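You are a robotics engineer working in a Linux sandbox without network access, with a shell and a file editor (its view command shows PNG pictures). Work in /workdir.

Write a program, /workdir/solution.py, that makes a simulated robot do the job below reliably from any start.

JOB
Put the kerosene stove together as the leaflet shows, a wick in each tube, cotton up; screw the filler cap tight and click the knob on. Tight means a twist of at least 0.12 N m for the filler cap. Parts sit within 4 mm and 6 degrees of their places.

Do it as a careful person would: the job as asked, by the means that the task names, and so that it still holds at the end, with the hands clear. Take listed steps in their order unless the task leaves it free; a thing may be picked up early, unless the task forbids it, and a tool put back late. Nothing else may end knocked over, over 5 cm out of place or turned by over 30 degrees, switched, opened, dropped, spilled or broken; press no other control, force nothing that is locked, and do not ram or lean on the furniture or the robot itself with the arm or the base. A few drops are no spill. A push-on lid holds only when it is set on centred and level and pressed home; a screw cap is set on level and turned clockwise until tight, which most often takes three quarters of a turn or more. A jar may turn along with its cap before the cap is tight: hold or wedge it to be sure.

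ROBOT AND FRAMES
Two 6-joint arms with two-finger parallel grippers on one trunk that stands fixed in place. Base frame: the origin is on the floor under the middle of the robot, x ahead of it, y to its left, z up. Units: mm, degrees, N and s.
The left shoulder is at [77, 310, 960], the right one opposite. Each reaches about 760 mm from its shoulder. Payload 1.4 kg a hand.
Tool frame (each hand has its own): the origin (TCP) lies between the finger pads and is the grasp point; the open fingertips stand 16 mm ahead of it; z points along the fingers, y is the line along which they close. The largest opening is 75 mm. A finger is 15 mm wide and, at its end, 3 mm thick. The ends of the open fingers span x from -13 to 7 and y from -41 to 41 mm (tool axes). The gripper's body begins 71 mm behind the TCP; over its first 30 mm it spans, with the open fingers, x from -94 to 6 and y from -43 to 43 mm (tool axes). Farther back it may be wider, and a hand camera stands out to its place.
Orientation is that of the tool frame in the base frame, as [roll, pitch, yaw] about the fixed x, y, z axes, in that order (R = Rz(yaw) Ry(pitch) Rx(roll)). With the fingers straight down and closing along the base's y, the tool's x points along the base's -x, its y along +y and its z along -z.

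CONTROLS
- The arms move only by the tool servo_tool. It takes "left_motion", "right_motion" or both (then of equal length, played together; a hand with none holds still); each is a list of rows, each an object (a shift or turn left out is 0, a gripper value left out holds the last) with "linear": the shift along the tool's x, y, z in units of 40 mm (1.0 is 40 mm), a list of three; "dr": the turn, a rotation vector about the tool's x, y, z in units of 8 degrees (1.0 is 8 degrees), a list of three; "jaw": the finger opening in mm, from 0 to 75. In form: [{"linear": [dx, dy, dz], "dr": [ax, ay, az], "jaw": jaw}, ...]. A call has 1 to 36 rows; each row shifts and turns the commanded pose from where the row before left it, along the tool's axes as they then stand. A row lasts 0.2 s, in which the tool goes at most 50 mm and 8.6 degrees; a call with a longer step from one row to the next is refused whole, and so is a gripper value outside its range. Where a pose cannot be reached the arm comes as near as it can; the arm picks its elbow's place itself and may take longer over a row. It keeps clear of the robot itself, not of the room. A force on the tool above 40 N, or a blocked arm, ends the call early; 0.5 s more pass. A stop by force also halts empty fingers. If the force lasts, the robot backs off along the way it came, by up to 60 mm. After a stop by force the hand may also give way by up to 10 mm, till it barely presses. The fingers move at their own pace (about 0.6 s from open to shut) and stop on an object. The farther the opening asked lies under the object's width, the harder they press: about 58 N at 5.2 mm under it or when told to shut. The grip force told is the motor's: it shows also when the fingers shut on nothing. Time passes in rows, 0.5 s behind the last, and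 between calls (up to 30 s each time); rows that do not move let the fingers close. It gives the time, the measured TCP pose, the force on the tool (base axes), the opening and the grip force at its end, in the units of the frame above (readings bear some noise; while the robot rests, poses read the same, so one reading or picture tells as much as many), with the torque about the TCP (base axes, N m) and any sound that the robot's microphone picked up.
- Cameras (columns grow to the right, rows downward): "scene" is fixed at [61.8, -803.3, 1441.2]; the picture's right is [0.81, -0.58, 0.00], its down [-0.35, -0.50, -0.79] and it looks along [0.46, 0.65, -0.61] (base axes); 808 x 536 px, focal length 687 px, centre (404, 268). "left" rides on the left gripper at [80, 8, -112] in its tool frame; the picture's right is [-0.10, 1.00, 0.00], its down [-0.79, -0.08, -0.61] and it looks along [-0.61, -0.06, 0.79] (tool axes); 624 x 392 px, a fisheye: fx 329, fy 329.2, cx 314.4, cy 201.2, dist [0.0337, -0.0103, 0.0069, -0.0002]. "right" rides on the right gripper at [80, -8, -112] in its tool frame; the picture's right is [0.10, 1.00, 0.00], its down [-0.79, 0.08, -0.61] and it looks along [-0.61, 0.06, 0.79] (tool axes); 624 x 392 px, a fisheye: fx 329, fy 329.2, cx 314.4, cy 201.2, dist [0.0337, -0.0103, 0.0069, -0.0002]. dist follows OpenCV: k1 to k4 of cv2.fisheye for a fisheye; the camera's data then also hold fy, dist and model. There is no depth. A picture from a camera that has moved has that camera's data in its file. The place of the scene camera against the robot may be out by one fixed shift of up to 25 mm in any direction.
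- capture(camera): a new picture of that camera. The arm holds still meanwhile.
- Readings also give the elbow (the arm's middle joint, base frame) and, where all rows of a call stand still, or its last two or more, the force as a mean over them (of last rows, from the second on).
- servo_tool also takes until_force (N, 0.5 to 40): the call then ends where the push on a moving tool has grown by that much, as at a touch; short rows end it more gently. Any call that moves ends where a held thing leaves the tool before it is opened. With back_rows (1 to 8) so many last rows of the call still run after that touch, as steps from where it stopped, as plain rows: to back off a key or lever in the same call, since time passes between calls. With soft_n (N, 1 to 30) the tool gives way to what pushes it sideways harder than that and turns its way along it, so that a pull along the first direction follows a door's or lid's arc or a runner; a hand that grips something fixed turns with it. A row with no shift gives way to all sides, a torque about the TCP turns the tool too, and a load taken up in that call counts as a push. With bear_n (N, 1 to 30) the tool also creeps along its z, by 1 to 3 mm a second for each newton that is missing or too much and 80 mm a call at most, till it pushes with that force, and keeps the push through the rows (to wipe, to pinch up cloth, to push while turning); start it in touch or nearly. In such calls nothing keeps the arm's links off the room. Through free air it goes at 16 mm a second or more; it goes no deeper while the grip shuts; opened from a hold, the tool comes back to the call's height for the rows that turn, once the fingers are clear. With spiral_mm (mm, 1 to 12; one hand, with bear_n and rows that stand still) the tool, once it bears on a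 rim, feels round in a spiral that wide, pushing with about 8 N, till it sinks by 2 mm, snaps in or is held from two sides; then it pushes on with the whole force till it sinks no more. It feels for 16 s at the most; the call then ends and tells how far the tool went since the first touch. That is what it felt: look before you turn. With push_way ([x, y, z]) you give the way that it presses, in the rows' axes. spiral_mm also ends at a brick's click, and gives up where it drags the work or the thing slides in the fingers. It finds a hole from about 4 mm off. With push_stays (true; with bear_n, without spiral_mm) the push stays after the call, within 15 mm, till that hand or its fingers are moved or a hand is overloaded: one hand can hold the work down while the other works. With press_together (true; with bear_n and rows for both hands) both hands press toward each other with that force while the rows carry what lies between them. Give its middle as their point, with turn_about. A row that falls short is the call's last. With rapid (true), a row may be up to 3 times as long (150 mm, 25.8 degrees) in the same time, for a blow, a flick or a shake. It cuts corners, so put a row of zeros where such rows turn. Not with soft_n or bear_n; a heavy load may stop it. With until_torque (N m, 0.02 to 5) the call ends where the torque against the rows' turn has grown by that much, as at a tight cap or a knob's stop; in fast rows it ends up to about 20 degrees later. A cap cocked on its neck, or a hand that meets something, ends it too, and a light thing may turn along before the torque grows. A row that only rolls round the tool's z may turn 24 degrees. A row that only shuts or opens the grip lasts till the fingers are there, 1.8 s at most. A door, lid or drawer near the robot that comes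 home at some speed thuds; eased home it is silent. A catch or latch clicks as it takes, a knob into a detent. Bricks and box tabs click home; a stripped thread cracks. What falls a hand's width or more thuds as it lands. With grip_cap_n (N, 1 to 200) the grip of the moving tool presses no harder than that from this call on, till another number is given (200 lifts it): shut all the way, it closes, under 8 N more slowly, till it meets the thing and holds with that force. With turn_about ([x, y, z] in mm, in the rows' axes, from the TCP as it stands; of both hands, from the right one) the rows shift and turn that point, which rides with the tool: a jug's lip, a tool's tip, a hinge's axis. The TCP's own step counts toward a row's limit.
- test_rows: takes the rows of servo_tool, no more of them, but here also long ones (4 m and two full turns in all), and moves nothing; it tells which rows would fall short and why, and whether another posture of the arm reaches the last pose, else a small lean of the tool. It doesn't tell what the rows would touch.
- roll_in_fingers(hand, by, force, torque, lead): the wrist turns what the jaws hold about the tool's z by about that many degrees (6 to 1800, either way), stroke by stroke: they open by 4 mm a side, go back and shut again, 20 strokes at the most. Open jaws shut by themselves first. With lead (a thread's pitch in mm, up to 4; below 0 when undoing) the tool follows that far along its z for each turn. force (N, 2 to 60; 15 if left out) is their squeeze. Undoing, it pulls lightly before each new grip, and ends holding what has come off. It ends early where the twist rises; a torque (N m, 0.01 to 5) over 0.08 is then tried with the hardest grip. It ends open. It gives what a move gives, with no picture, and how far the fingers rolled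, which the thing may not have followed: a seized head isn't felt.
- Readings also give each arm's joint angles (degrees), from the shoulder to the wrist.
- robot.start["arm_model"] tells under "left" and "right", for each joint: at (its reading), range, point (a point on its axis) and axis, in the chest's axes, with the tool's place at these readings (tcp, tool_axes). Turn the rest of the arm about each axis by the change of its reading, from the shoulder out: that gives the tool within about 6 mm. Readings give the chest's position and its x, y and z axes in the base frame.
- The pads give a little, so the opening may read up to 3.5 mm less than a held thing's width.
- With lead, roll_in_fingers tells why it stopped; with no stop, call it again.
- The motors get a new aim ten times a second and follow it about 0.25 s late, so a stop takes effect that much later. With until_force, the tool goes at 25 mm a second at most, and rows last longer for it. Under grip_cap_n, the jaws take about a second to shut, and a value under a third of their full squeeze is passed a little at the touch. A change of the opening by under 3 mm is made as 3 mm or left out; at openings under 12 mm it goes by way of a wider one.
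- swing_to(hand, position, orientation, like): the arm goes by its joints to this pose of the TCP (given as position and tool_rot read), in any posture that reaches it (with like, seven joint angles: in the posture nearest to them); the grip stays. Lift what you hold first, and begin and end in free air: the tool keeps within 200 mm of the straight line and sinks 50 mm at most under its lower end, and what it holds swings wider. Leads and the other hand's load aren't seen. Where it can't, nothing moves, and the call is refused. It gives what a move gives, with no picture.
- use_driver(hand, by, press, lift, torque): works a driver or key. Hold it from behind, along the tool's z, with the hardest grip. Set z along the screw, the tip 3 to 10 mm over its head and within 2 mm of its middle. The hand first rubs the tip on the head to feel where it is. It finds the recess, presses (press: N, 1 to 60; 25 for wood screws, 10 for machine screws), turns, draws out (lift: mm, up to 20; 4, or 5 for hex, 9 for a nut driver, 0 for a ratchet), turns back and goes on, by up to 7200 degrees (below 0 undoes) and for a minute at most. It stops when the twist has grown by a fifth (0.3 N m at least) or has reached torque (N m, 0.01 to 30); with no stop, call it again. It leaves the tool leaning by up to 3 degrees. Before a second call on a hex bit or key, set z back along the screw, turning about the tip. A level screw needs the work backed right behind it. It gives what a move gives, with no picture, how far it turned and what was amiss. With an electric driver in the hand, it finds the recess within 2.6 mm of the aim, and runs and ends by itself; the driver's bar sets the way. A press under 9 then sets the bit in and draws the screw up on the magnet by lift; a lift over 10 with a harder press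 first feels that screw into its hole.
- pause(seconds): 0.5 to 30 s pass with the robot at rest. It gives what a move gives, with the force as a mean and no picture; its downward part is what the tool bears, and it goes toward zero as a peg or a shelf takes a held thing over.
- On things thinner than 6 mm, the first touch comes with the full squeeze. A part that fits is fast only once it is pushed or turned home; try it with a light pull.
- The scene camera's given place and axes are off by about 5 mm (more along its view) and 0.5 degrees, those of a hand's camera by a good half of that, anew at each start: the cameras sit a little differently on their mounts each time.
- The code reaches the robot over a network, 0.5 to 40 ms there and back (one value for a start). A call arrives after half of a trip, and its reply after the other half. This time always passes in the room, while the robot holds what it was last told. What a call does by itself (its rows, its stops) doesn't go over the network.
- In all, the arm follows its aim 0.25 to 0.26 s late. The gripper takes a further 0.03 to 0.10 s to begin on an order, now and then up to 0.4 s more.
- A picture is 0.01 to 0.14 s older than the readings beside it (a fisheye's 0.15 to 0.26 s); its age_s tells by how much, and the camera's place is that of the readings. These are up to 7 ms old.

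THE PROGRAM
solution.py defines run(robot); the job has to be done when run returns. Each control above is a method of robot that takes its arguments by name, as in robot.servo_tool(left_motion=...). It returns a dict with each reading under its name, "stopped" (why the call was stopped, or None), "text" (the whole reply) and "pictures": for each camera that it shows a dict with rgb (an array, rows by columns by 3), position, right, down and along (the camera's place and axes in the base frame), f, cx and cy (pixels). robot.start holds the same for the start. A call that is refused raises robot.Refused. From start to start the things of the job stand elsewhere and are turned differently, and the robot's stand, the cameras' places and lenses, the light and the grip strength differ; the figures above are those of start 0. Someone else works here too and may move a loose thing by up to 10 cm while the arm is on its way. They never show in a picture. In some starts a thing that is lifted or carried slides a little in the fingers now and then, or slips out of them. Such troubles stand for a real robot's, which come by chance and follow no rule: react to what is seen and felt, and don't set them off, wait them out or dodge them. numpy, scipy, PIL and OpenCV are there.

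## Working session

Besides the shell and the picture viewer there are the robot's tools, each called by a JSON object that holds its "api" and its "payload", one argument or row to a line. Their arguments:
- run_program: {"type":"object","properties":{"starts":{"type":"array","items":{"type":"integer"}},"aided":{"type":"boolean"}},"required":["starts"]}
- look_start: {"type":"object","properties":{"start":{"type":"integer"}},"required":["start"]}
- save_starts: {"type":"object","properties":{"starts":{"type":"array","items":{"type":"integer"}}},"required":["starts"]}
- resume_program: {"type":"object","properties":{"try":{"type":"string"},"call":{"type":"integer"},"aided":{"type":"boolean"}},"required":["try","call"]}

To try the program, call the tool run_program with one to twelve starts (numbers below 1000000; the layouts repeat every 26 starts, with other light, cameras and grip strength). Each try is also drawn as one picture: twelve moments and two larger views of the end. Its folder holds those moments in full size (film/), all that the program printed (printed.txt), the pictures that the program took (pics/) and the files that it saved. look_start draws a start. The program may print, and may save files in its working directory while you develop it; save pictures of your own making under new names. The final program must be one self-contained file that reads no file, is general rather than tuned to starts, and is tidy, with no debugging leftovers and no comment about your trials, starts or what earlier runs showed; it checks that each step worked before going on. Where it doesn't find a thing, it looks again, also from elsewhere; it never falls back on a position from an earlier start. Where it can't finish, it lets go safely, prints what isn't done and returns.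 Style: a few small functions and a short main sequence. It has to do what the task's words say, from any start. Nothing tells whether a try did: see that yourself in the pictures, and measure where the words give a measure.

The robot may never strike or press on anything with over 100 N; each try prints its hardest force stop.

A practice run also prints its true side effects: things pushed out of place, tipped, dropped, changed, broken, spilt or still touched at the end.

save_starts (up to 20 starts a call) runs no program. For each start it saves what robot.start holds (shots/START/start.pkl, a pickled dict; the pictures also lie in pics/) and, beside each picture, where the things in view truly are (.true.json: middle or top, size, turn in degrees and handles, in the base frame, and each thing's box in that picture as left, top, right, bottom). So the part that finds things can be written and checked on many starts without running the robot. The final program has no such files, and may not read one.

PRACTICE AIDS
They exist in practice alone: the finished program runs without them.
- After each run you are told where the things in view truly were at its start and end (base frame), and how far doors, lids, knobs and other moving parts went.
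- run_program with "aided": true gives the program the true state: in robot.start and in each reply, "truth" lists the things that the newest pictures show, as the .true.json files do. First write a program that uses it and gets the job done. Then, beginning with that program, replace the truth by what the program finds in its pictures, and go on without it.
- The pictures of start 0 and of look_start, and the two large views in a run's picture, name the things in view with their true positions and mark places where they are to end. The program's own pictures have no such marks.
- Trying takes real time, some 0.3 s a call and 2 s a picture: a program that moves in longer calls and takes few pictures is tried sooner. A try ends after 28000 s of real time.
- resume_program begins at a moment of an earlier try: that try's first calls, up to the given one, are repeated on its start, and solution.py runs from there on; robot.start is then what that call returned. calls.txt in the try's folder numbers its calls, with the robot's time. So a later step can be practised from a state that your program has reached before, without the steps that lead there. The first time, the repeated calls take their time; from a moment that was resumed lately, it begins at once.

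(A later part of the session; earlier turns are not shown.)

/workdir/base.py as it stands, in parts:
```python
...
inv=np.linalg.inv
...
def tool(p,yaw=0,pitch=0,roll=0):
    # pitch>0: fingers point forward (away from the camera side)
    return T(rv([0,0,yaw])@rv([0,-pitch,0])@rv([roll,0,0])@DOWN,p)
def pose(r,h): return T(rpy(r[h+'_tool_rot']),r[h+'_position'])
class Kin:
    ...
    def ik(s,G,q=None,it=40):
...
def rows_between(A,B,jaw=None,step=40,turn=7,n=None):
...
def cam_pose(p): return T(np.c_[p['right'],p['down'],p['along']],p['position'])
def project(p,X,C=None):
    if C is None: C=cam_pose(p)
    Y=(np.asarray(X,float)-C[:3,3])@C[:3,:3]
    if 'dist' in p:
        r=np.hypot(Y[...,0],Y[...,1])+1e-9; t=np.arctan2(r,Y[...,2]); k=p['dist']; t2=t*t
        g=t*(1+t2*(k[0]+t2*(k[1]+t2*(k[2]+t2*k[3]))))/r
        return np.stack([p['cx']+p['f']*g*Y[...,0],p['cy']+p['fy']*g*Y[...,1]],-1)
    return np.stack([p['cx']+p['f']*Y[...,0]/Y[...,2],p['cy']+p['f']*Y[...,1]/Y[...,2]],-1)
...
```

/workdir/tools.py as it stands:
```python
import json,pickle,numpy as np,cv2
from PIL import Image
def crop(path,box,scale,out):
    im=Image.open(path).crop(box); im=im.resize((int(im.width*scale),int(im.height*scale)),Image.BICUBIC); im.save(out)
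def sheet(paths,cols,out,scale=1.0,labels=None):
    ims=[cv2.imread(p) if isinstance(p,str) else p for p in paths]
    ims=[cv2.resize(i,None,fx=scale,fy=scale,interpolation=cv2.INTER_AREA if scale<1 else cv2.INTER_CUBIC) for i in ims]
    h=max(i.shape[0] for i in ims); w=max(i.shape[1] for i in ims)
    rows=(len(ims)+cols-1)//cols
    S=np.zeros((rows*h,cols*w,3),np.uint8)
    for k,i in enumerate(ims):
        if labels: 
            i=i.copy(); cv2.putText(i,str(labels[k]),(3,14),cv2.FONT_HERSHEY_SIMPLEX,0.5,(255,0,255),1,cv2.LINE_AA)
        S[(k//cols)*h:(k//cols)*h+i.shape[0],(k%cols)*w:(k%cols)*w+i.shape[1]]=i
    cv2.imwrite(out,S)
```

```bash
cd /workdir; ls runs/004_start0 runs/004_start0/pics | head -40; cut -c1-220 runs/004_start0/printed.txt | head -90; tail -22 runs/004_start0/calls.txt | cut -c1-300
```

```text
runs/004_start0:
calls.txt
film
film.png
log.pkl
pics
printed.txt
solution.py

runs/004_start0/pics:
000_left.json
000_left.png
000_right.json
000_right.png
000_scene.json
000_scene.png
053_right.json
053_right.png
055_right.json
055_right.png
057_right.json
057_right.png
059_right.json
059_right.png
061_right.json
061_right.png
063_right.json
063_right.png
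066_right.json
066_right.png
068_right.json
068_right.png
070_right.json
070_right.png
072_right.json
072_right.png
075_right.json
075_right.png
077_right.json
077_right.png
['Refused', '__class__', '__delattr__', '__dict__', '__dir__', '__doc__', '__eq__', '__firstlineno__', '__format__', '__ge__', '__getattr__', '__getattribute__', '__getstate__', '__gt__', '__hash__', '__init__', '__init_
zero 0.8 [253.1, -103.9, 1020.2] [-180.0, 0.2, -179.8] [0.3, -0.6, 0.8] 75.0 None [] (array([ 0. , -0.1,  0. ]), array([0., 0., 0.]))
zero 1.5 [253.1, -103.9, 1020.2] [-180.0, 0.2, -179.8] [-0.1, 0.7, -0.2] 75.0 None [] (array([ 0. , -0.1,  0. ]), array([0., 0., 0.]))
zero 2.2 [253.1, -103.9, 1020.2] [-180.0, 0.2, -179.8] [0.7, -0.3, -0.2] 75.0 None [] (array([ 0. , -0.1,  0. ]), array([0., 0., 0.]))
clock: 2.2
left_position: [270.8, 449.4, 1019.0]
left_tool_rot: [179.1, 0.1, -179.8]
left_force: [0.9, -0.9, 0.2]
left_mean force: [0.0, 0.06, 0.25]
left_wrist_torque: [-0.02, -0.04, 0.01]
left_gripper_width: 75.0
left_finger_force: 0.0
left_joint angles: [-30.0, 5.2, 0.0, 90.3, 84.0, 90.7, -29.8]
left_elbow: [98.0, 322.1, 1222.8]
right_position: [253.1, -103.9, 1020.2]
right_tool_rot: [-180.0, 0.2, -179.8]
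right_force: [0.7, -0.3, -0.2]
right_mean force: [0.17, -0.17, 0.26]
right_wrist_torque: [-0.03, 0.01, 0.01]
right_gripper_width: 75.0
right_finger_force: 0.0
right_joint angles: [39.7, 8.3, 0.0, 86.5, 85.1, 90.1, 39.5]
right_elbow: [105.1, -262.9, 1221.0]
right joints allow a turn about the tool's z of: [80.0, -170.0]
chest position: [0.0, 0.0, 959.9]
chest axes: [[1.0, 0.0, 0.0], [0.0, 1.0, 0.0], [0.0, 0.0, 1.0]]
down10 2.9 [253.0, -104.4, 1008.9] [-179.8, 0.0, -179.9] [2.7, 2.7, 2.0] 75.0 None [] (array([-0.1, -0.6, -1.3]), array([-0.2,  0.2, -0.1]))
down10 3.6 [252.9, -104.0, 1000.7] [-179.8, -0.1, -179.8] [0.9, 1.2, 1.5] 75.0 None [] (array([-0.2, -0.2,  0.5]), array([-0.2,  0.3, -0. ]))
down10 4.3 [252.7, -103.6, 990.5] [-179.9, 0.0, -179.8] [0.0, -0.5, 0.8] 75.0 None [] (array([-0.4,  0.2,  0.3]), array([-0.1,  0.2, -0. ]))
down10 5.0 [252.5, -104.5, 980.2] [-179.9, 0.1, -179.9] [1.5, 1.9, 0.8] 75.0 None [] (array([-0.6, -0.7,  0. ]), array([-0.1,  0.1, -0.1]))
zero 5.7 [252.1, -104.3, 980.2] [-179.8, 0.0, -179.8] [0.6, 1.1, -0.1] 75.0 None [] (array([-1. , -0.5,  0. ]), array([-0.2,  0.2, -0. ]))
zero 6.5 [252.1, -104.3, 980.2] [-179.8, 0.0, -179.8] [1.4, 0.9, 1.3] 75.0 None [] (array([-1. , -0.5,  0. ]), array([-0.2,  0.2, -0. ]))
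ax0 1 7.2 [252.6, -104.9, 980.1] [-179.8, 0.0, -179.8] [0.3, 0.2, -0.4] 75.0 None [] (array([-2. , -1.1, -0.1]), array([-0.2,  0.2, -0. ]))
ax0 1 7.9 [253.6, -105.5, 980.4] [-179.8, 0.0, -179.8] [-0.3, -0.3, -0.3] 75.0 None [] (array([-2.5, -1.7,  0.2]), array([-0.2,  0.2, -0. ]))
ax0 1 8.6 [255.9, -105.1, 980.3] [-179.9, 0.1, -179.8] [-1.9, -0.3, -0.4] 75.0 None [] (array([-1.7, -1.3,  0.1]), array([-0.1,  0.1, -0. ]))
ax0 1 9.3 [257.5, -104.9, 980.8] [-179.9, 0.2, -179.8] [-2.1, -1.2, -0.4] 75.0 None [] (array([-1.6, -1.1,  0.6]), array([-0.1, -0. , -0. ]))
ax0 1 10.0 [259.1, -104.3, 980.8] [180.0, 0.2, -179.8] [-0.7, -1.4, -1.9] 75.0 None [] (array([-1.5, -0.5,  0.6]), array([0., 0., 0.]))
ax0 1 10.7 [261.0, -104.1, 980.3] [180.0, 0.2, -179.8] [-0.3, -0.5, -0.8] 75.0 None [] (array([-1.1, -0.3,  0.1]), array([0., 0., 0.]))
ax0 -1 11.4 [260.8, -103.9, 980.4] [180.0, 0.2, -179.8] [-0.8, -1.0, -0.2] 75.0 None [] (array([ 0.2, -0.1,  0.2]), array([0., 0., 0.]))
ax0 -1 12.2 [260.4, -103.6, 980.2] [180.0, 0.2, -179.7] [1.2, 1.6, 1.1] 75.0 None [] (array([1.3, 0.2, 0. ]), array([0. , 0. , 0.1]))
ax0 -1 12.9 [258.6, -103.9, 979.5] [-179.9, 0.1, -179.7] [1.3, 0.0, 2.1] 75.0 None [] (array([ 1. , -0.1, -0.7]), array([-0.1,  0.1,  0.1]))
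ax0 -1 13.6 [257.6, -104.0, 980.0] [-179.9, 0.1, -179.7] [0.4, 1.0, 0.8] 75.0 None [] (array([ 1.5, -0.2, -0.2]), array([-0.1,  0.1,  0.1]))
ax0 -1 14.3 [256.2, -103.9, 979.6] [-179.8, 0.0, -179.7] [1.8, 1.3, 0.3] 75.0 None [] (array([ 1.6, -0.1, -0.6]), array([-0.2,  0.2,  0.1]))
ax0 -1 15.0 [254.7, -103.1, 979.7] [-179.9, 0.1, -179.7] [0.7, 1.5, 1.2] 75.0 None [] (array([ 1.6,  0.7, -0.5]), array([-0.1,  0.1,  0.1]))
ax1 1 15.7 [253.5, -102.1, 979.6] [-179.9, 0.1, -179.7] [0.6, -0.9, 0.4] 75.0 None [] (array([ 0.4,  0.2, -0.6]), array([-0.1,  0.1,  0.1]))
ax1 1 16.4 [253.0, -101.8, 979.7] [-179.9, 0.1, -179.8] [-1.0, -1.0, -1.0] 75.0 None [] (array([-0.1, -1. , -0.5]), array([-0.1,  0.1, -0. ]))
ax1 1 17.1 [253.0, -100.9, 979.7] [-179.9, 0.1, -179.7] [-0.1, -1.3, -0.2] 75.0 None [] (array([-0.1, -1.6, -0.5]), array([-0.1,  0.1,  0.1]))
ax1 1 17.8 [252.4, -99.0, 979.9] [-179.9, 0.1, -179.7] [-0.7, -1.1, -1.7] 75.0 None [] (array([-0.7, -1.2, -0.3]), array([-0.1,  0.1,  0.1]))
ax1 1 18.6 [253.0, -98.4, 980.2] [-180.0, 0.2, -179.8] [-3.0, -2.8, -3.2] 75.0 None [] (array([-0.1, -2.1,  0. ]), array([0., 0., 0.]))
ax1 1 19.3 [253.5, -95.7, 980.4] [-180.0, 0.2, -179.7] [-0.6, -1.5, -1.4] 75.0 None [] (array([ 0.4, -0.9,  0.2]), array([-0. , -0. ,  0.1]))
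ax1 -1 20.0 [253.5, -95.7, 980.5] [179.9, 0.3, -179.7] [1.0, -0.4, 0.0] 75.0 None [] (array([0.4, 0.6, 0.3]), array([ 0.1, -0.1,  0.1]))
ax1 -1 20.7 [253.5, -96.9, 979.9] [-180.0, 0.2, -179.8] [0.8, 1.3, 0.0] 75.0 None [] (array([ 0.4,  0.9, -0.3]), array([0., 0., 0.]))
ax1 -1 21.4 [253.4, -98.1, 979.4] [-179.9, 0.1, -179.8] [1.0, 1.3, 0.3] 75.0 None [] (array([ 0.3,  1.2, -0.8]), array([-0.1,  0.1, -0. ]))
ax1 -1 22.1 [253.3, -99.0, 979.6] [-179.9, 0.1, -179.9] [1.1, 1.0, -0.1] 75.0 None [] (array([ 0.2,  1.8, -0.6]), array([-0.1,  0.1, -0.1]))
ax1 -1 22.8 [252.9, -101.2, 980.0] [-179.9, 0.1, -179.9] [1.9, 1.7, 1.1] 75.0 None [] (array([-0.2,  1.1, -0.2]), array([-0.1,  0.1, -0.1]))
ax1 -1 23.5 [252.6, -102.6, 979.6] [-179.9, 0.1, -179.9] [1.6, 1.6, 0.5] 75.0 None [] (array([-0.5,  1.2, -0.6]), array([-0.1,  0.1, -0.1]))
ax2 1 24.2 [252.5, -103.2, 979.8] [-179.8, 0.0, -179.9] [-0.6, 0.1, -1.0] 75.0 None [] (array([-0.6,  0.6, -1.9]), array([-0.2,  0.2, -0.1]))
ax2 1 25.0 [252.0, -103.5, 980.9] [-179.8, -0.1, -179.9] [-1.4, 0.0, -1.1] 75.0 None [] (array([-1.1,  0.3, -2.3]), array([-0.2,  0.3, -0.1]))
ax2 1 25.7 [252.3, -103.3, 982.5] [-179.8, 0.0, -179.8] [-0.1, 0.6, -0.8] 75.0 None [] (array([-0.8,  0.5, -2.2]), array([-0.2,  0.2, -0. ]))
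ax2 1 26.4 [252.7, -103.2, 984.3] [-179.8, 0.0, -179.9] [-0.7, -0.7, -1.4] 75.0 None [] (array([-0.4,  0.6, -1.9]), array([-0.2,  0.2, -0.1]))
ax2 1 27.1 [252.8, -103.1, 985.3] [-179.9, 0.1, -179.9] [-1.2, 0.3, -0.6] 75.0 None [] (array([-0.3,  0.7, -2.4]), array([-0.1,  0.1, -0.1]))
ax2 1 27.8 [252.6, -103.0, 987.0] [-179.9, 0.0, -179.8] [-0.3, 0.0, -0.9] 75.0 None [] (array([-0.5,  0.8, -2.2]), array([-0.1,  0.2, -0. ]))
ax2 -1 28.5 [252.9, -103.0, 987.0] [-179.9, 0.1, -179.9] [2.4, 3.0, 1.6] 75.0 None [] (array([-0.2,  0.8, -0.7]), array([-0.1,  0.1, -0.1]))
ax2 -1 29.2 [252.7, -103.5, 985.4] [-179.8, 0.0, -179.9] [0.3, 0.5, 0.9] 75.0 None [] (array([-0.4,  0.3, -0.8]), array([-0.2,  0.2, -0.1]))
ax2 -1 29.9 [252.8, -102.9, 984.2] [-179.9, 0.1, -179.8] [1.1, 1.0, 1.3] 75.0 None [] (array([-0.3,  0.9, -0.5]), array([-0.1,  0.1, -0. ]))
ax2 -1 30.7 [253.2, -103.2, 983.7] [-179.9, 0.1, -179.8] [0.2, 1.7, 0.8] 75.0 None [] (array([0.1, 0.6, 0.5]), array([-0.1,  0.1, -0. ]))
ax2 -1 31.4 [252.8, -103.0, 982.4] [-179.9, 0.1, -179.8] [1.2, 2.3, 0.9] 75.0 None [] (array([-0.3,  0.8,  0.7]), array([-0.1,  0.1, -0. ]))
ax2 -1 32.1 [252.3, -104.0, 979.9] [-179.8, -0.1, -179.8] [1.5, 1.0, 0.6] 75.0 None [] (array([-0.8, -0.2, -0.3]), array([-0.2,  0.3, -0. ]))
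pose0 33.2 [327.4, -132.1, 961.0] [-179.7, 0.1, -179.9] [-5.1, -2.0, -1.9] 75.0 None [] (array([-2.6, -2.1,  1. ]), array([-0.3, -0.1,  0.1]))
taken
pose1 34.1 [377.7, -131.8, 931.5] [-179.7, 0.3, -179.8] [-5.8, -2.9, -2.3] 75.0 None [] (array([-2.3, -1.8,  1.5]), array([-0.3, -0.3,  0.2]))
pose2 35.0 [416.9, -132.0, 901.0] [-179.7, 0.2, -179.8] [-4.7, -1.2, -0.3] 75.0 None [] (array([-3.1, -2. ,  1. ]), array([-0.3, -0.2,  0.2]))
pose3 36.2 [466.8, -128.7, 980.9] [179.7, 8.2, 180.0] [-7.1, -1.9, -3.4] 75.0 None [] (array([-13.2,   1.3, -19.1]), array([0.3 , 1.8 , 0.05]))
pose4 37.0 [469.2, -129.1, 981.4] [179.6, 8.4, 180.0] [6.6, 3.2, 3.5] 75.0 None [] (array([-70.8,   0.9, -38.6]), array([0.39, 1.6 , 0.06]))
pose5 37.7 [468.4, -130.4, 976.3] [179.8, 7.7, -180.0] [-8.1, -2.7, -3.9] 75.0 None [] (array([-91.6,  -0.4, -23.7]), array([ 0.2 , -7.7 ,  0.01]))
pose6 39.6 [506.9, -101.4, 1001.5] [179.1, 52.6, 179.1] [5.8, 2.6, 1.5] 75.0 None [] (array([-93.1,  -1.4, -18.5]), array([ 0.53, -7.6 , -0.22]))
pose7 41.6 [318.9, -129.8, 916.1] [179.7, 8.3, -179.8] [1.1, 0.8, 0.8] 75.0 None [] (array([-81.1,   0.2, -43.9]), array([ 0.31, -8.3 ,  0.22]))
pose8 42.9 [333.3, -90.9, 788.8] [179.5, 7.9, -180.0] [-0.2, 0.0, 1.1] 75.0 None [] (array([-66.7,  -0.9, -41.2]), array([ 0.5 , -7.9 ,  0.03]))
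pose9 44.1 [337.3, -99.7, 757.7] [179.3, 7.9, -180.0] [-0.1, -0.5, 0.3] 75.0 stopped in row 2 (right hand): the force on the tool passed its limit at 40 N (the readings are from after the stop); the commanded pose is now
pose10 46.4 [322.1, -93.2, 794.0] [-173.7, 4.4, -119.9] [0.9, 0.9, -1.4] 75.0 None [] (array([-67.9,   6.8, -36. ]), array([ 0.66, -7.65, -0.14]))
pose11 48.7 [332.6, -283.9, 794.2] [179.7, 7.7, -179.5] [2.7, 0.3, -1.3] 75.0 None [] (array([-67.4,   5.1, -35.8]), array([ 0.33, -7.7 ,  0.52]))
pose12 49.8 [319.0, -297.1, 889.2] [179.6, 7.7, -180.0] [-0.9, 0.5, -1.4] 75.0 None [] (array([-81. ,   2.9, -40.8]), array([ 0.4 , -7.7 ,  0.03]))
pose13 51.2 [317.5, -434.4, 891.2] [179.8, 8.2, 180.0] [-2.4, 2.0, -1.4] 75.0 None [] (array([-82.5,   5.6, -38.8]), array([ 0.2 , -8.2 ,  0.01]))
pose14 52.7 [478.2, -514.3, 885.1] [179.8, 8.2, 180.0] [-7.2, 3.7, -2.0] 75.0 None [] (array([-81.8,   5.7, -14.9]), array([ 0.2 , -8.2 ,  0.01]))
pose15 53.4 [474.8, -515.8, 924.5] [179.9, 8.3, -180.0] [0.8, 0.2, -0.3] 75.0 None [] (array([-85.2,   4.2, -15.5]), array([ 0.1 , -8.3 ,  0.01]))
pose16 54.8 [554.6, -397.2, 938.6] [179.4, 18.1, -179.9] [-10.3, 3.0, -2.8] 75.0 None [] (array([-85.4,   2.8,  -1.4]), array([ 0.59, -8.1 ,  0.25]))
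58 39.6 s servo_tool
59 39.6 s capture
60 41.6 s servo_tool
61 41.6 s capture
62 42.9 s servo_tool
63 42.9 s capture
64 44.1 s servo_tool
65 44.1 s capture
66 46.4 s servo_tool
67 46.4 s capture
68 48.7 s servo_tool
69 48.7 s capture
70 49.8 s servo_tool
71 49.8 s capture
72 51.2 s servo_tool
73 51.2 s capture
74 52.7 s servo_tool
75 52.7 s capture
76 53.4 s servo_tool
77 53.4 s capture
78 54.8 s servo_tool
79 54.8 s capture
```

```bash
cd /workdir; python3 -c "
from tools import *
import glob
f=sorted(glob.glob('runs/004_start0/pics/0[5-9]*_right.png'))
sheet(f,3,'v/c.png',1.0,[x[-13:] for x in f])
import pickle
L=pickle.load(open('runs/004_start0/log.pkl','rb'))
print(len(L)); print(L[0].keys()); print(L[0].get('truth'))
"
```

```text
17
dict_keys(['stopped', 'text', 'taken', 'truth', 'pictures'])
[{'name': 'stove wick', 'centre': [425.0, 205.0, 778.0], 'size': [10.0, 10.0, 52.0], 'yaw': -90.0, 'tilt': 0, 'foot_top_z': [752.0, 804.0]}, {'name': 'stove wick', 'centre': [425.0, 167.0, 778.0], 'size': [10.0, 10.0, 52.0], 'yaw': -90.0, 'tilt': 0, 'foot_top_z': [752.0, 804.0]}, {'name': 'stove wick', 'centre': [425.0, 129.0, 778.0], 'size': [10.0, 10.0, 52.0], 'yaw': -90.0, 'tilt': 0, 'foot_top_z': [752.0, 804.0]}, {'name': 'stove wick', 'centre': [425.0, 91.0, 778.0], 'size': [10.0, 10.0, 52.0], 'yaw': -90.0, 'tilt': 0, 'foot_top_z': [752.0, 804.0]}, {'name': 'stove wick', 'centre': [425.0, 53.0, 778.0], 'size': [10.0, 10.0, 52.0], 'yaw': -90.0, 'tilt': 0, 'foot_top_z': [752.0, 804.0]}, {'name': 'stove wick', 'centre': [425.0, 15.0, 778.0], 'size': [10.0, 10.0, 52.0], 'yaw': -90.0, 'tilt': 0, 'foot_top_z': [752.0, 804.0]}, {'name': 'stove wick', 'centre': [425.0, -23.0, 778.0], 'size': [10.0, 10.0, 52.0], 'yaw': -90.0, 'tilt': 0, 'foot_top_z': [752.0, 804.0]}, {'name': 'stove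 wick', 'centre': [425.0, -61.0, 778.0], 'size': [10.0, 10.0, 52.0], 'yaw': -90.0, 'tilt': 0, 'foot_top_z': [752.0, 804.0]}, {'name': 'inner burner sleeve', 'centre': [598.0, -541.0, 796.0], 'size': [60.0, 60.0, 88.0], 'yaw': 82.0, 'tilt': 0, 'foot_top_z': [752.0, 840.0]}, {'name': 'outer burner sleeve', 'centre': [393.0, -440.0, 800.0], 'size': [105.0, 105.0, 96.0], 'yaw': -47.0, 'tilt': 0, 'foot_top_z': [752.0, 848.0]}, {'name': 'heat shield', 'centre': [697.0, -401.0, 808.0], 'size': [139.0, 139.0, 112.0], 'yaw': 84.0, 'tilt': 0, 'foot_top_z': [752.0, 864.0]}, {'name': 'flame spreader', 'centre': [393.0, -289.0, 766.0], 'size': [66.0, 66.0, 28.0], 'yaw': -89.0, 'tilt': 0, 'foot_top_z': [752.0, 780.0]}, {'name': 'pan support', 'centre': [590.0, 125.0, 765.0], 'size': [206.0, 203.0, 26.0], 'yaw': -90.0, 'tilt': 0, 'foot_top_z': [752.0, 778.0]}, {'name': 'filler cap', 'centre': [377.0, -50.0, 761.0], 'size': [30.0, 30.0, 18.0], 'yaw': -49.0, 'tilt': 0, 'foot_top_z': [752.0, 770.0]}, {'name': 'lever knob', 'centre': [408.0, -106.0, 763.0], 'size': [23.0, 23.0, 29.0], 'yaw': 103.0, 'tilt': 89, 'foot_top_z': [751.0, 775.0]}, {'name': 'cream work board', 'centre': [540.0, -130.0, 753.0], 'size': [840.0, 340.0, 26.0], 'yaw': -90.0, 'tilt': 0, 'foot_top_z': [740.0, 766.0]}]
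```

View /workdir/v/c.png

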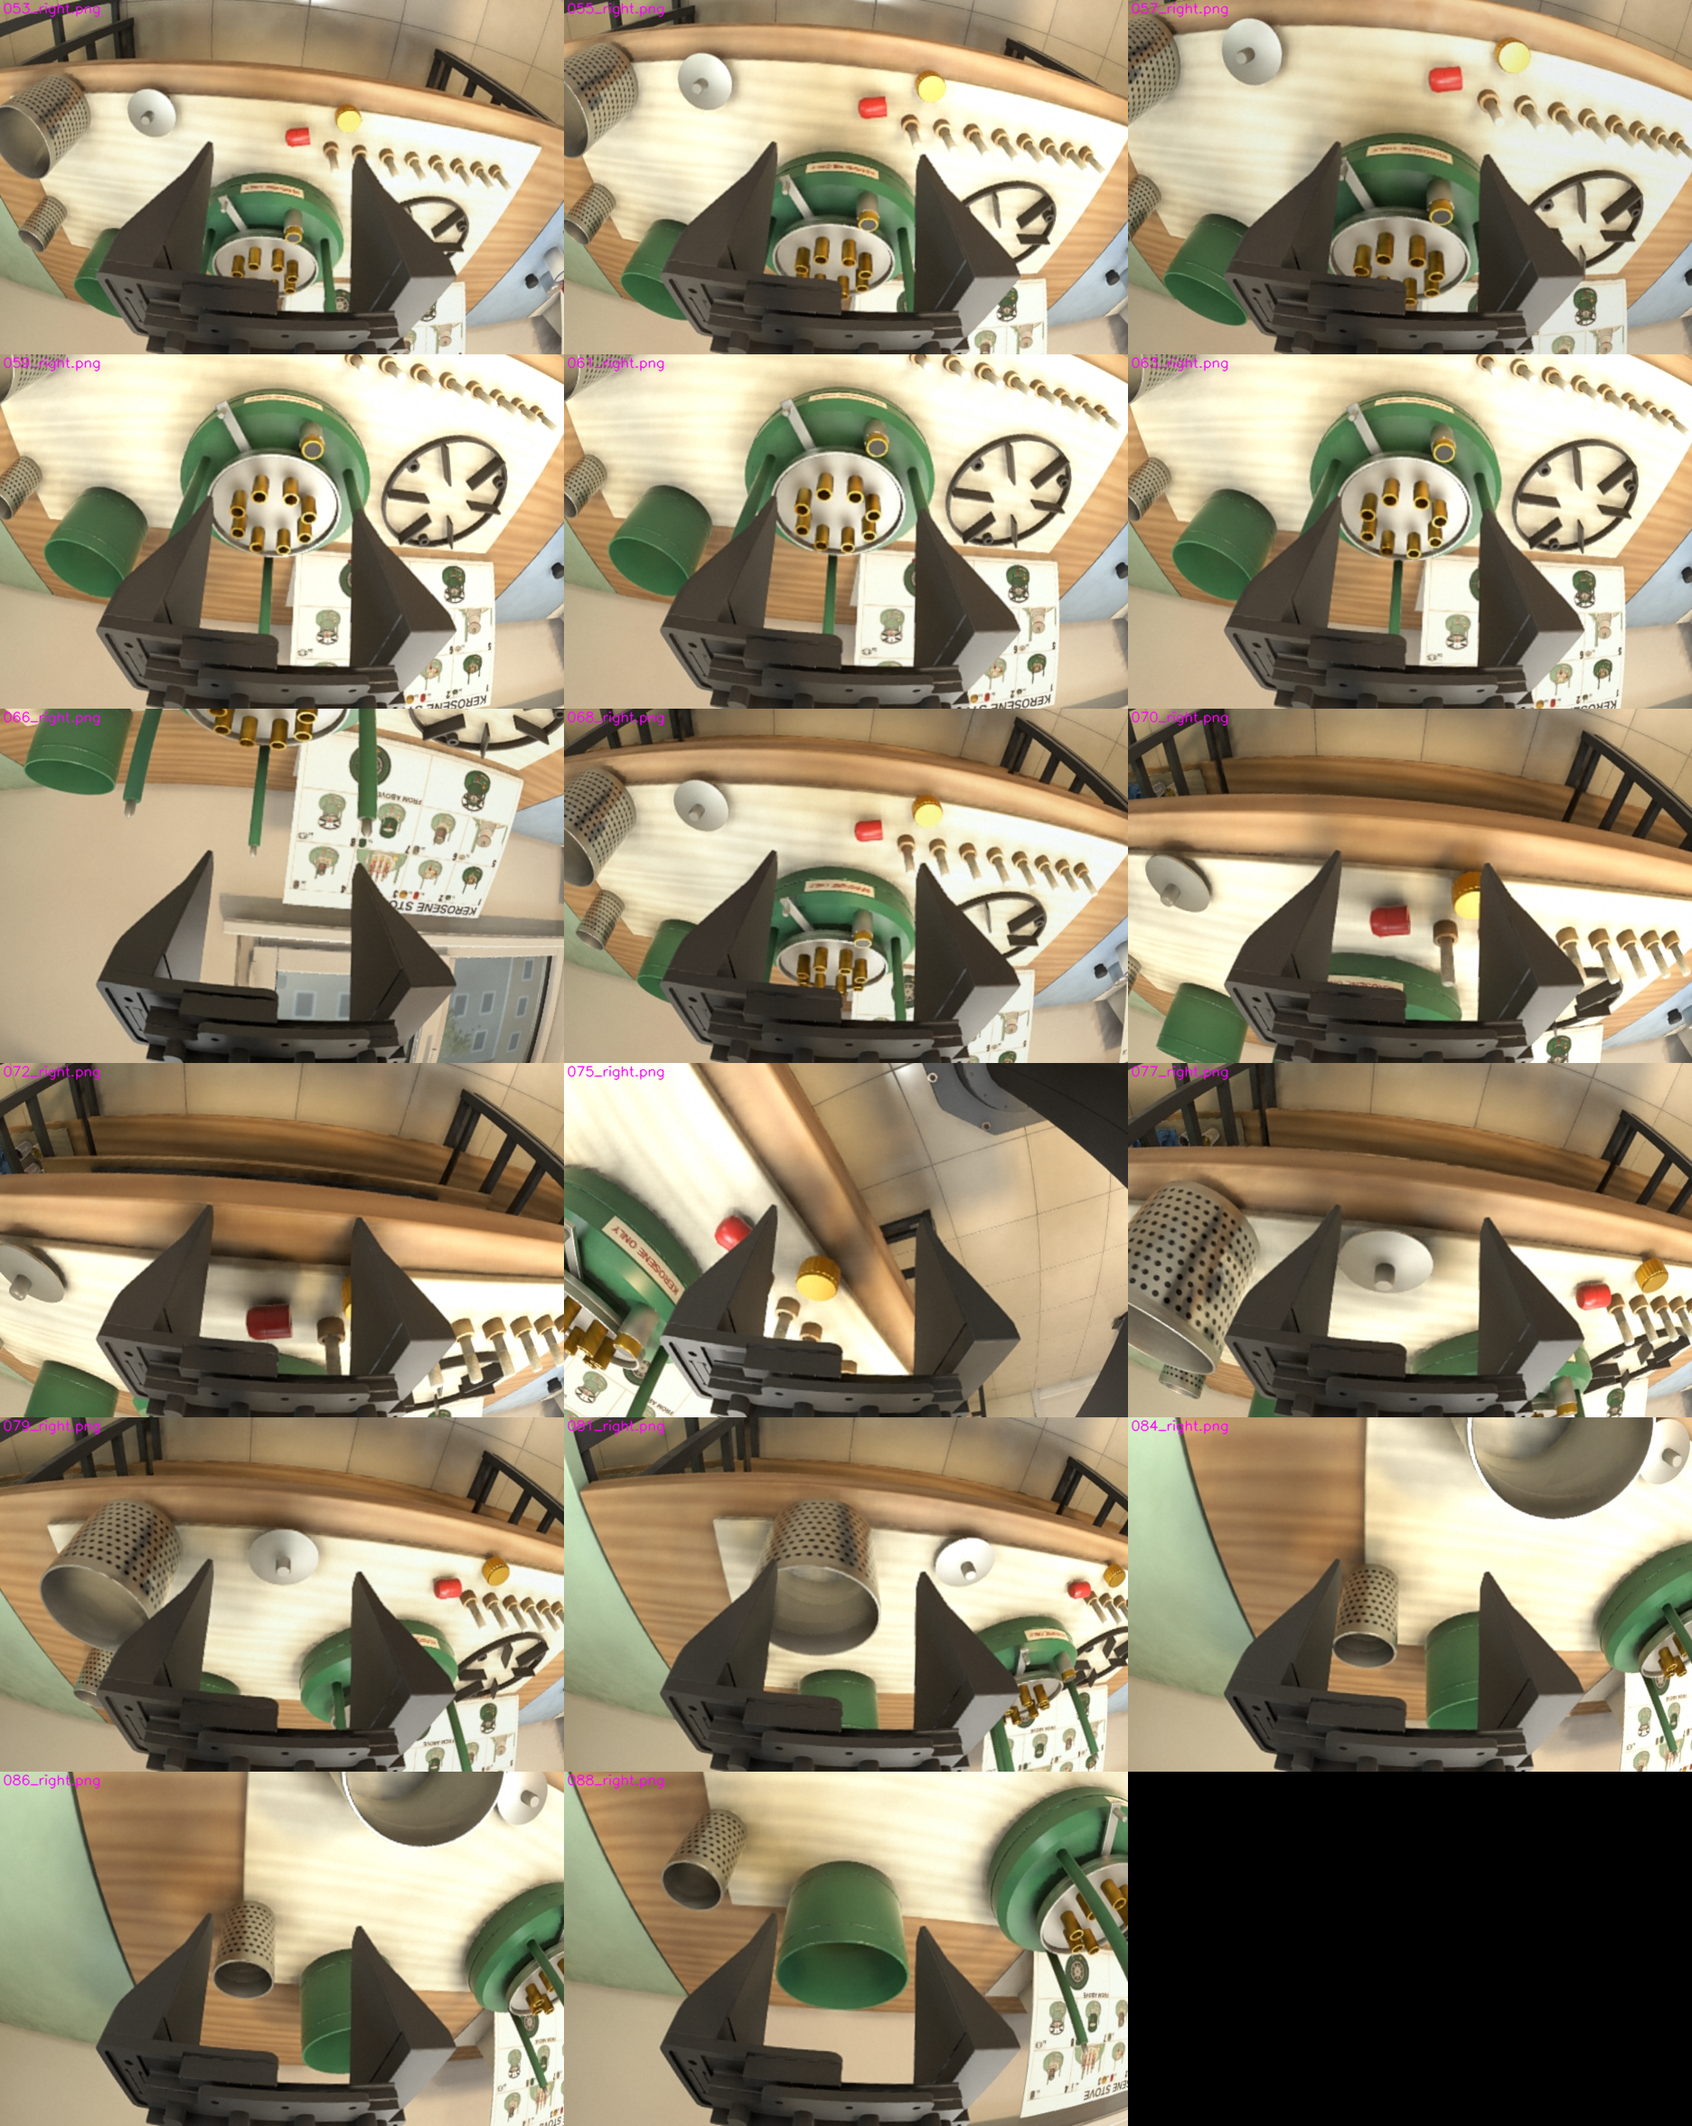

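```bash
cd /workdir; cat > t1.py <<'E'
from base import *
from tools import *
L=pickle.load(open('runs/004_start0/log.pkl','rb'))
tr=L[0]['truth']
ims=[]
def ring(c,r,z,n=48):
    a=np.linspace(0,2*np.pi,n); return np.c_[c[0]+r*np.cos(a),c[1]+r*np.sin(a),np.full(n,z)]
for k in (1,3,8,12,14,16):
    p=L[k]['pictures']['right']; im=cv2.resize(p['rgb'][...,::-1],None,fx=1.5,fy=1.5,interpolation=cv2.INTER_CUBIC)
    for t in tr:
        if 'board' in t['name']:
            c=t['centre']; P=np.array([[c[0]+a*170,c[1]+b*420,752] for a,b in((-1,-1),(-1,1),(1,1),(1,-1),(-1,-1))]); X=np.concatenate([np.linspace(P[i],P[i+1],40) for i in range(4)]); R=[X]
        else: R=[ring(t['centre'],t['size'][0]/2,z) for z in t['foot_top_z']]
        for X in R:
            uv=(project(p,X)+.5)*1.5-.5
            cv2.polylines(im,[np.int32(uv*16)],False,(255,0,0),1,cv2.LINE_AA,4)
    ims.append(im)
sheet(ims,2,'v/c.png')
E
python3 t1.py
```

```text
(no output)
```

View /workdir/v/c.png

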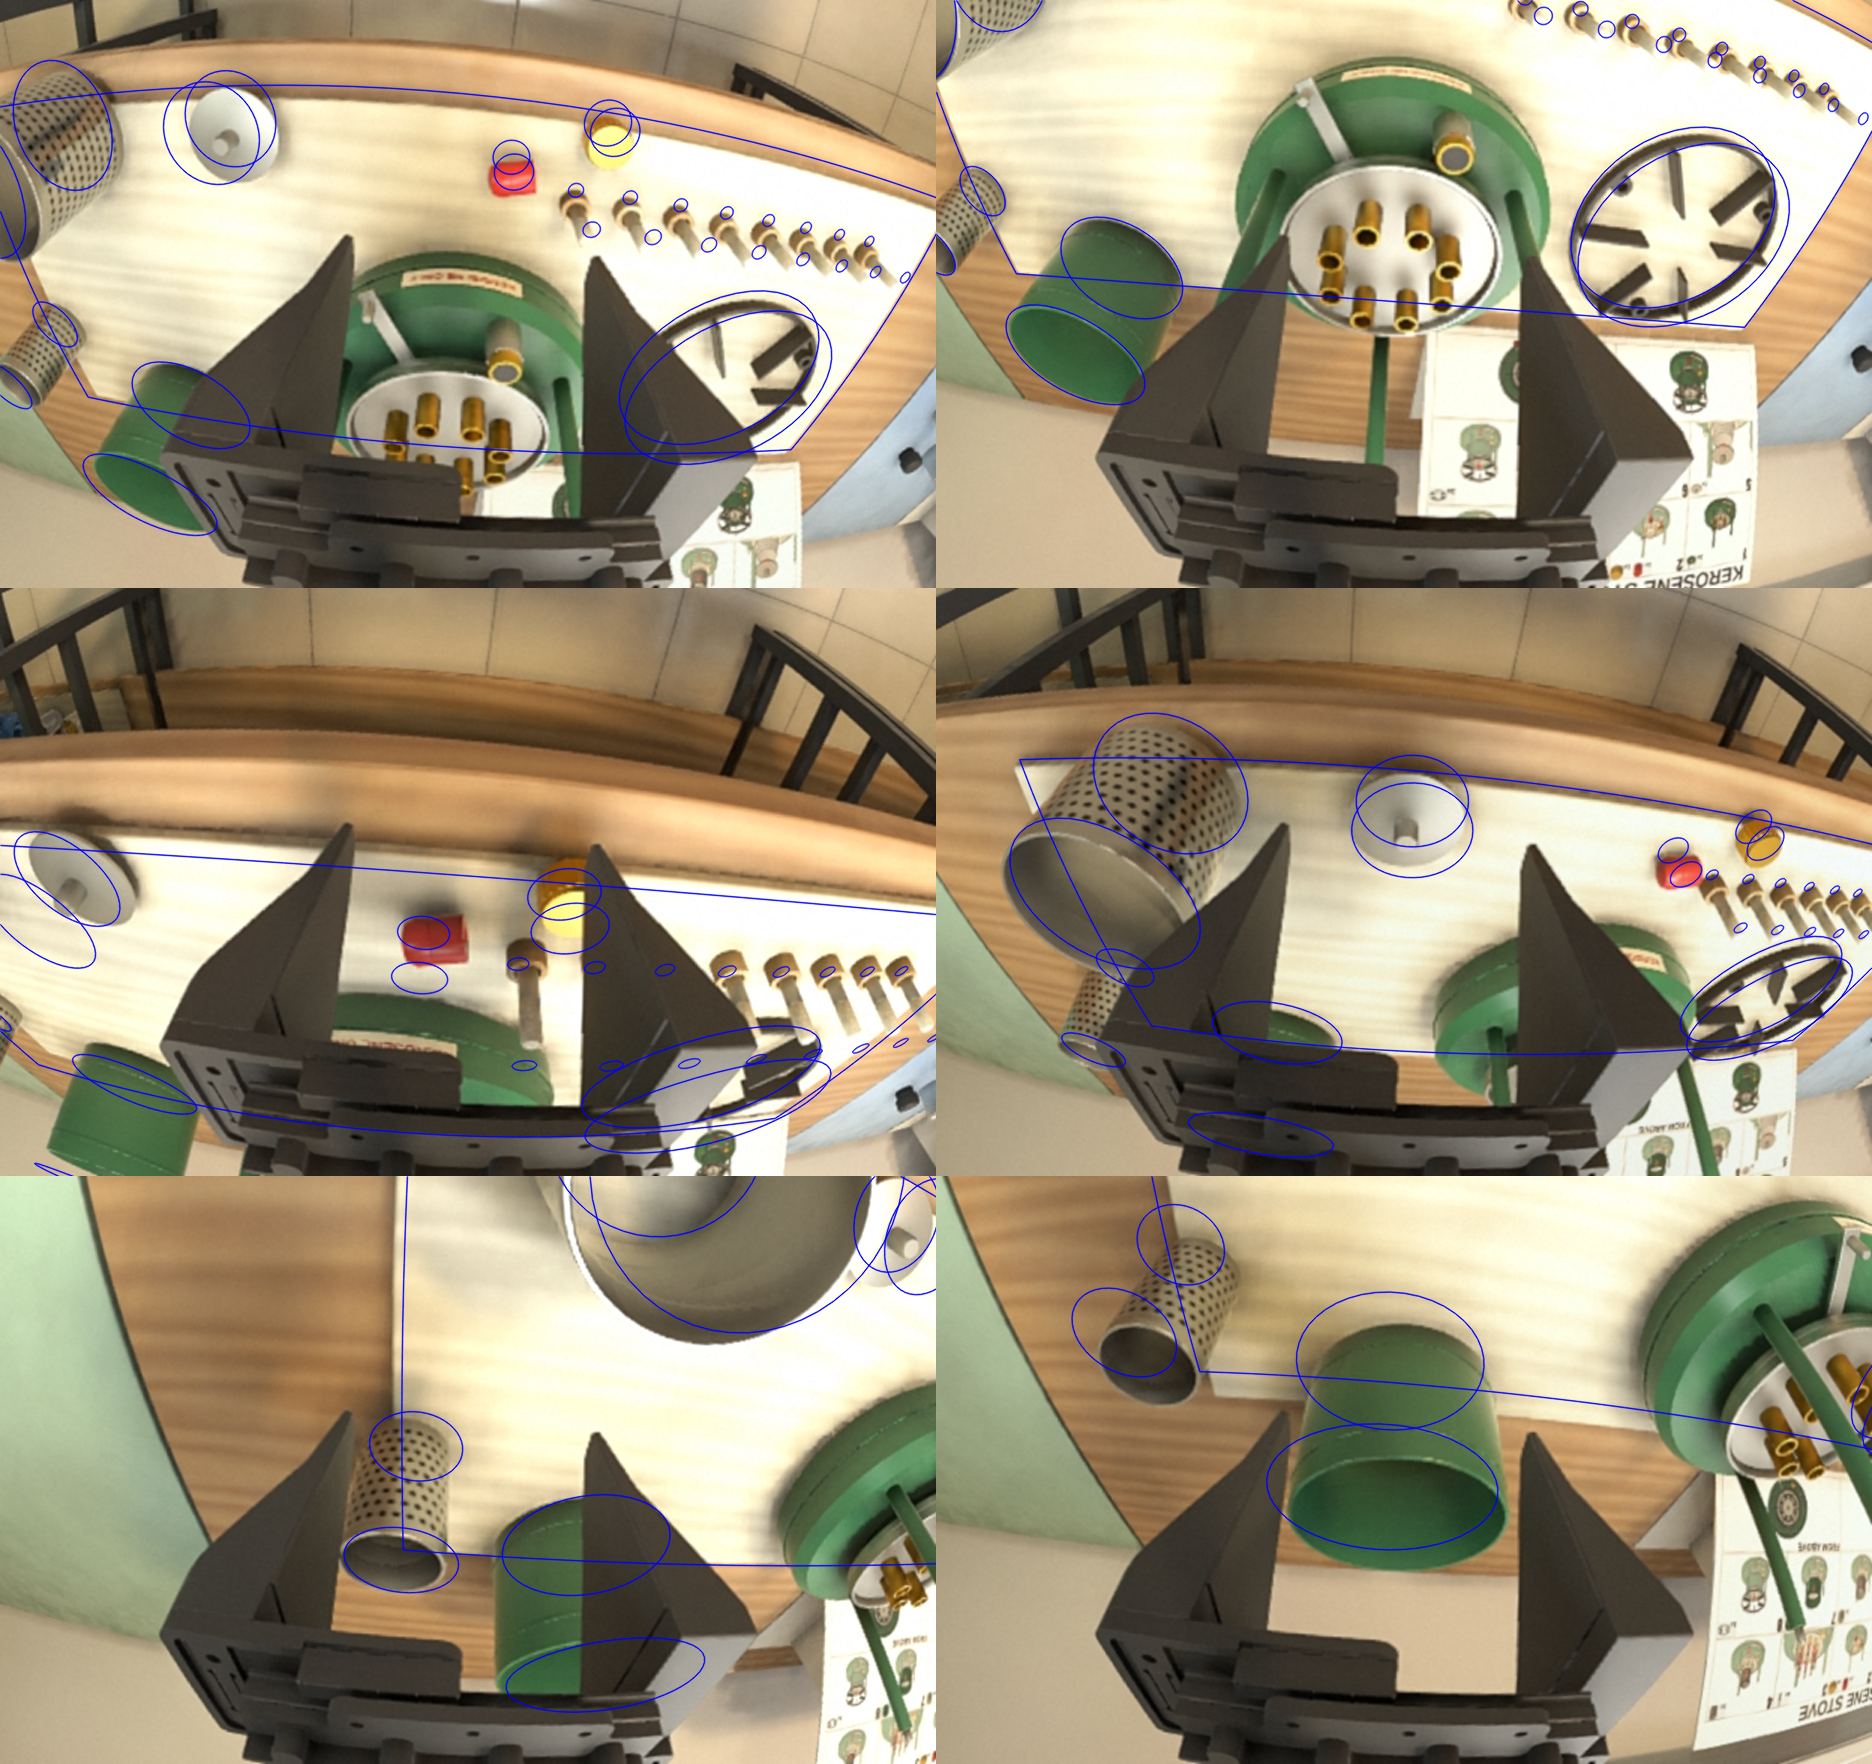

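```bash
cd /workdir; cat > arm0.py <<'E'
class Arm:
    def __init__(s,robot,h):
        s.robot=robot; s.h=h; s.kin=Kin(robot.start,h); s.r=robot.start; s.cmd=pose(s.r,h); s.jaw=75
        s.mount=inv(s.cmd)@cam_pose(robot.start['pictures'][h])
    @property
    def q(s): return np.array(s.r[s.h+'_joint angles'])[[0,1,3,4,5,6]]
    @property
    def read(s): return pose(s.r,s.h)
    def go(s,*goals,jaw=None,rest=2,step=40,turn=7,**kw):
        rows=[];A=s.cmd
        if jaw is not None: s.jaw=jaw
        q=s.q
        for G in goals:
            q,e=s.kin.ik(G,q)
            if e>1: print('UNREACHABLE',G[:3,3],e,q); return None
            rows+=rows_between(A,G,s.jaw,step,turn);A=G
        rows+=[{'jaw':float(s.jaw)}]*rest
        for i in range(0,len(rows),36):
            s.r=s.robot.servo_tool(**{s.h+'_motion':rows[i:i+36]},**kw)
            if s.r['stopped'] or 'short' in s.r['text']:
                print('!!',s.r['stopped'],s.r['text'][:400]); s.cmd=s.read; return s.r
        s.cmd=A
        if np.linalg.norm(s.read[:3,3]-A[:3,3])>12: print('OFF',s.r['text'])
        return s.r
    def snap(s,tag=''):
        c=s.robot.capture(camera=s.h); p=dict(c['pictures'][s.h]); p.update(h=s.h,q=s.q,read=s.read,cmd=s.cmd.copy(),jaw=s.r[s.h+'_gripper_width'],tag=tag,truth=c.get('truth'))
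        LOG.append(p); return p
LOG=[]
def aim(target,yaw,pitch,ahead,side=0,up=15):
    """tool pose with the target seen 'up' mm on the camera side of the finger axis and 'ahead' mm ahead of TCP"""
    G=tool([0,0,0],yaw,pitch); G[:3,3]=np.array(target)-G[:3,:3]@[up,side,ahead]; return G
E
cat > exp2.py <<'E'
def run(robot):
    np.set_printoptions(precision=1,suppress=True,linewidth=150)
    Rr=Arm(robot,'right'); L=Arm(robot,'left')
    S=np.array([485,-80,752.])   # start 24
    def both(tag): 
        pass
    # right arm around the stove
    L.go(tool([260,330,1000]))
    for k,G in enumerate([tool([430,-200,990],20,10),tool([430,-80,990],20,10),tool([480,-80,1000],30,15),tool([540,-80,990],30,10),tool([520,-60,990],60,5),tool([500,-30,990],90,0),tool([500,-130,990],-30,5),tool([430,-80,990],0,20),
        tool([400,-80,930],0,10),tool([410,-80,900],0,20),tool([400,-80,880],0,35),tool([380,-80,880],0,50),tool([350,-100,880],10,30),tool([380,-40,890],10,10),tool([300,-80,900],0,0),tool([300,-80,860],0,20),tool([290,-74,800],0,0),tool([290,-74,860],0,0)]):
        Rr.go(G); Rr.snap(f'r{k}')
    Rr.go(tool([290,-74,960])); 
    # lying inner sleeve, spreader, outer sleeve
    for k,G in enumerate([tool([330,-149,860]),tool([300,-149,810],0,25),tool([330,-200,960]),tool([400,-460,950]),tool([520,-565,930]),tool([520,-565,850]),tool([470,-565,830],0,40),tool([520,-565,930]),tool([620,-330,960],0,10),tool([300,-420,1000])]):
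        Rr.go(G); Rr.snap(f'p{k}')
    for k,G in enumerate([tool([340,200,900]),tool([340,200,840]),tool([310,200,830],0,40),tool([330,200,930]),tool([500,236,930]),tool([500,236,860]),tool([480,236,830],0,20),tool([580,120,900],0,45),tool([620,120,900],0,45),tool([620,120,950],0,45),tool([620,50,980],0,45),tool([450,200,1000],-20,20),tool([450,-60,1000],-40,15),tool([520,-100,990],-60,10),tool([440,-30,990],-45,30),tool([300,250,1000])]):
        L.go(G); L.snap(f'l{k}')
    pickle.dump(LOG,open('log.pkl','wb'))
E
cat base.py arm0.py exp2.py > solution.py
```

```text
(no output)
```

{"api": "run_program", "payload": {
  "starts": [24],
  "aided": true
}}

```text
start 24: the program ran to its end; ended at 62 s after 78 calls; force stops 0; side effects: none; picture: runs/005_start24/film.png
truly, at the start (base frame, mm): stove wick middle [325.0, 255.0, 778.0], turned -90.0 degrees; stove wick middle [325.0, 217.0, 778.0], turned -90.0 degrees; stove wick middle [325.0, 179.0, 778.0], turned -90.0 degrees; stove wick middle [325.0, 141.0, 778.0], turned -90.0 degrees; stove wick middle [325.0, 103.0, 778.0], turned -90.0 degrees; stove wick middle [325.0, 65.0, 778.0], turned -90.0 degrees; stove wick middle [325.0, 27.0, 778.0], turned -90.0 degrees; stove wick middle [325.0, -11.0, 778.0], turned -90.0 degrees; inner burner sleeve middle [514.0, -565.0, 769.0], turned 6.0 degrees; outer burner sleeve middle [388.0, -462.0, 800.0], turned 18.0 degrees; heat shield middle [584.0, -330.0, 808.0], turned -79.0 degrees; flame spreader middle [307.0, -149.0, 766.0], turned 171.0 degrees; pan support middle [450.0, 236.0, 765.0], turned 91.0 degrees; filler cap middle [258.0, 7.0, 755.0], turned 114.0 degrees; lever knob middle [246.0, -74.0, 754.0], turned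 176.0 degrees; stove tank middle [483.0, -80.0, 855.0], turned -90.0 degrees
truly, at the end (base frame, mm): stove wick middle [325.0, 255.0, 778.0], turned -90.0 degrees; stove wick middle [325.0, 217.0, 778.0], turned -90.0 degrees; stove wick middle [325.0, 179.0, 778.0], turned -90.0 degrees; stove wick middle [325.0, 141.0, 778.0], turned -90.0 degrees; stove wick middle [325.0, 103.0, 778.0], turned -90.0 degrees; stove wick middle [325.0, 65.0, 778.0], turned -90.0 degrees; stove wick middle [325.0, 27.0, 778.0], turned -90.0 degrees; stove wick middle [325.0, -11.0, 778.0], turned -90.0 degrees; inner burner sleeve middle [514.0, -565.0, 769.0], turned 6.0 degrees; outer burner sleeve middle [388.0, -462.0, 800.0], turned 18.0 degrees; heat shield middle [584.0, -330.0, 808.0], turned -79.0 degrees; flame spreader middle [307.0, -149.0, 766.0], turned 171.0 degrees; pan support middle [450.0, 236.0, 765.0], turned 91.0 degrees; filler cap middle [258.0, 7.0, 755.0], turned 114.0 degrees; lever knob middle [246.0, -74.0, 754.0], turned 176.0 degrees; stove tank middle [479.0, -78.0, 855.0], turned -89.0 degrees
UNREACHABLE [ 480.  -80. 1000.] 45.40157948032873 [27.7 52.2 22.8 88.  89.4 -2.3]
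UNREACHABLE [540. -80. 990.] 46.2786837488633 [24.8 66.9  2.  88.  89.1 -5.1]
UNREACHABLE [520. -60. 990.] 59.36159299825203 [ 29.2  66.8   2.   88.   87.5 -30.7]
UNREACHABLE [500. -30. 990.] 71.15698276130335 [ 35.5  66.7   2.   88.   90.  -54.6]
UNREACHABLE [ 500. -130.  990.] 56.39199273165342 [18.5 64.3  2.  88.  93.7 48.4]
UNREACHABLE [ 520. -565.  930.] 59.94218719662487 [-27.7  61.7  27.   77.7  90.  -27.8]
UNREACHABLE [ 520. -565.  850.] 34.57373224007591 [-27.7  69.9  27.   77.   90.  -27.8]
UNREACHABLE [ 520. -565.  930.] 54.41034281024726 [-27.7  72.4   5.4  88.   90.  -27.8]
UNREACHABLE [ 620. -330.  960.] 69.77734541707395 [-3.  67.4  9.7 88.  89.5 -2.9]
UNREACHABLE [500. 236. 930.] 38.80922918287453 [ 7.5 60.4 24.6 88.  90.   7.5]
OFF clock: 53.6
left_position: [621.0, 118.6, 937.5]
left_tool_rot: [179.8, 43.3, 179.7]
left_force: [-1.6, 0.4, -1.3]
left_mean force: [-2.15, 0.48, -1.78]
left_wrist_torque: [-0.02, 0.01, 0.04]
left_gripper_width: 75.1
left_finger_force: 0.1
left_joint angles: [20.8, 46.3, 0.0, 57.1, 35.2, 104.1, 15.2]
left_elbow: [257.0, 225.0, 1142.1]
right_position: [299.0, -419.9, 995.8]
right_tool_rot: [179.6, -0.1, 179.9]
right_force: [0.6, -0.4, -0.8]
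right_mean force: [0.08, -0.52, -0.23]
right_wrist_torque: [0.07, -0.04, 0.01]
right_gripper_width: 75.1
right_finger_force: 0.1
right_joint angles: [-23.2, 8.0, 0.0, 92.4, 79.9, 89.7, -23.1]
right_elbow: [112.1, -321.9, 1221.0]
left joints allow a turn about the tool's z of: [130.0, -100.0]
chest position: [-0.0, -0.1, 960.1]
chest axes: [[1.0, 0.0, 0.0], [0.0, 1.0, 0.0], [0.0, 0.0, 1.0]]
!! None clock: 54.6
left_position: [620.9, 61.1, 965.2]
left_tool_rot: [179.5, 42.9, 179.2]
left_force: [0.1, -0.3, 0.6]
left_wrist_torque: [-0.02, 0.01, -0.01]
left_gripper_width: 75.1
left_finger_force: 0.0
left_joint angles: [26.5, 62.1, 0.0, 20.7, 57.4, 107.6, 19.4]
left_elbow: [287.1, 187.0, 1083.9]
left hand out of reach, approached as far as the arm can: row 2 (row 2: the arm is stretched; short by
UNREACHABLE [ 450.  -60. 1000.] 35.30490224362735 [42.7 50.9 31.7 76.2 90.7  2.6]
UNREACHABLE [ 520. -100.  990.] 104.18220958216047 [ 41.4  58.   27.1  76.   86.9 -18. ]
```

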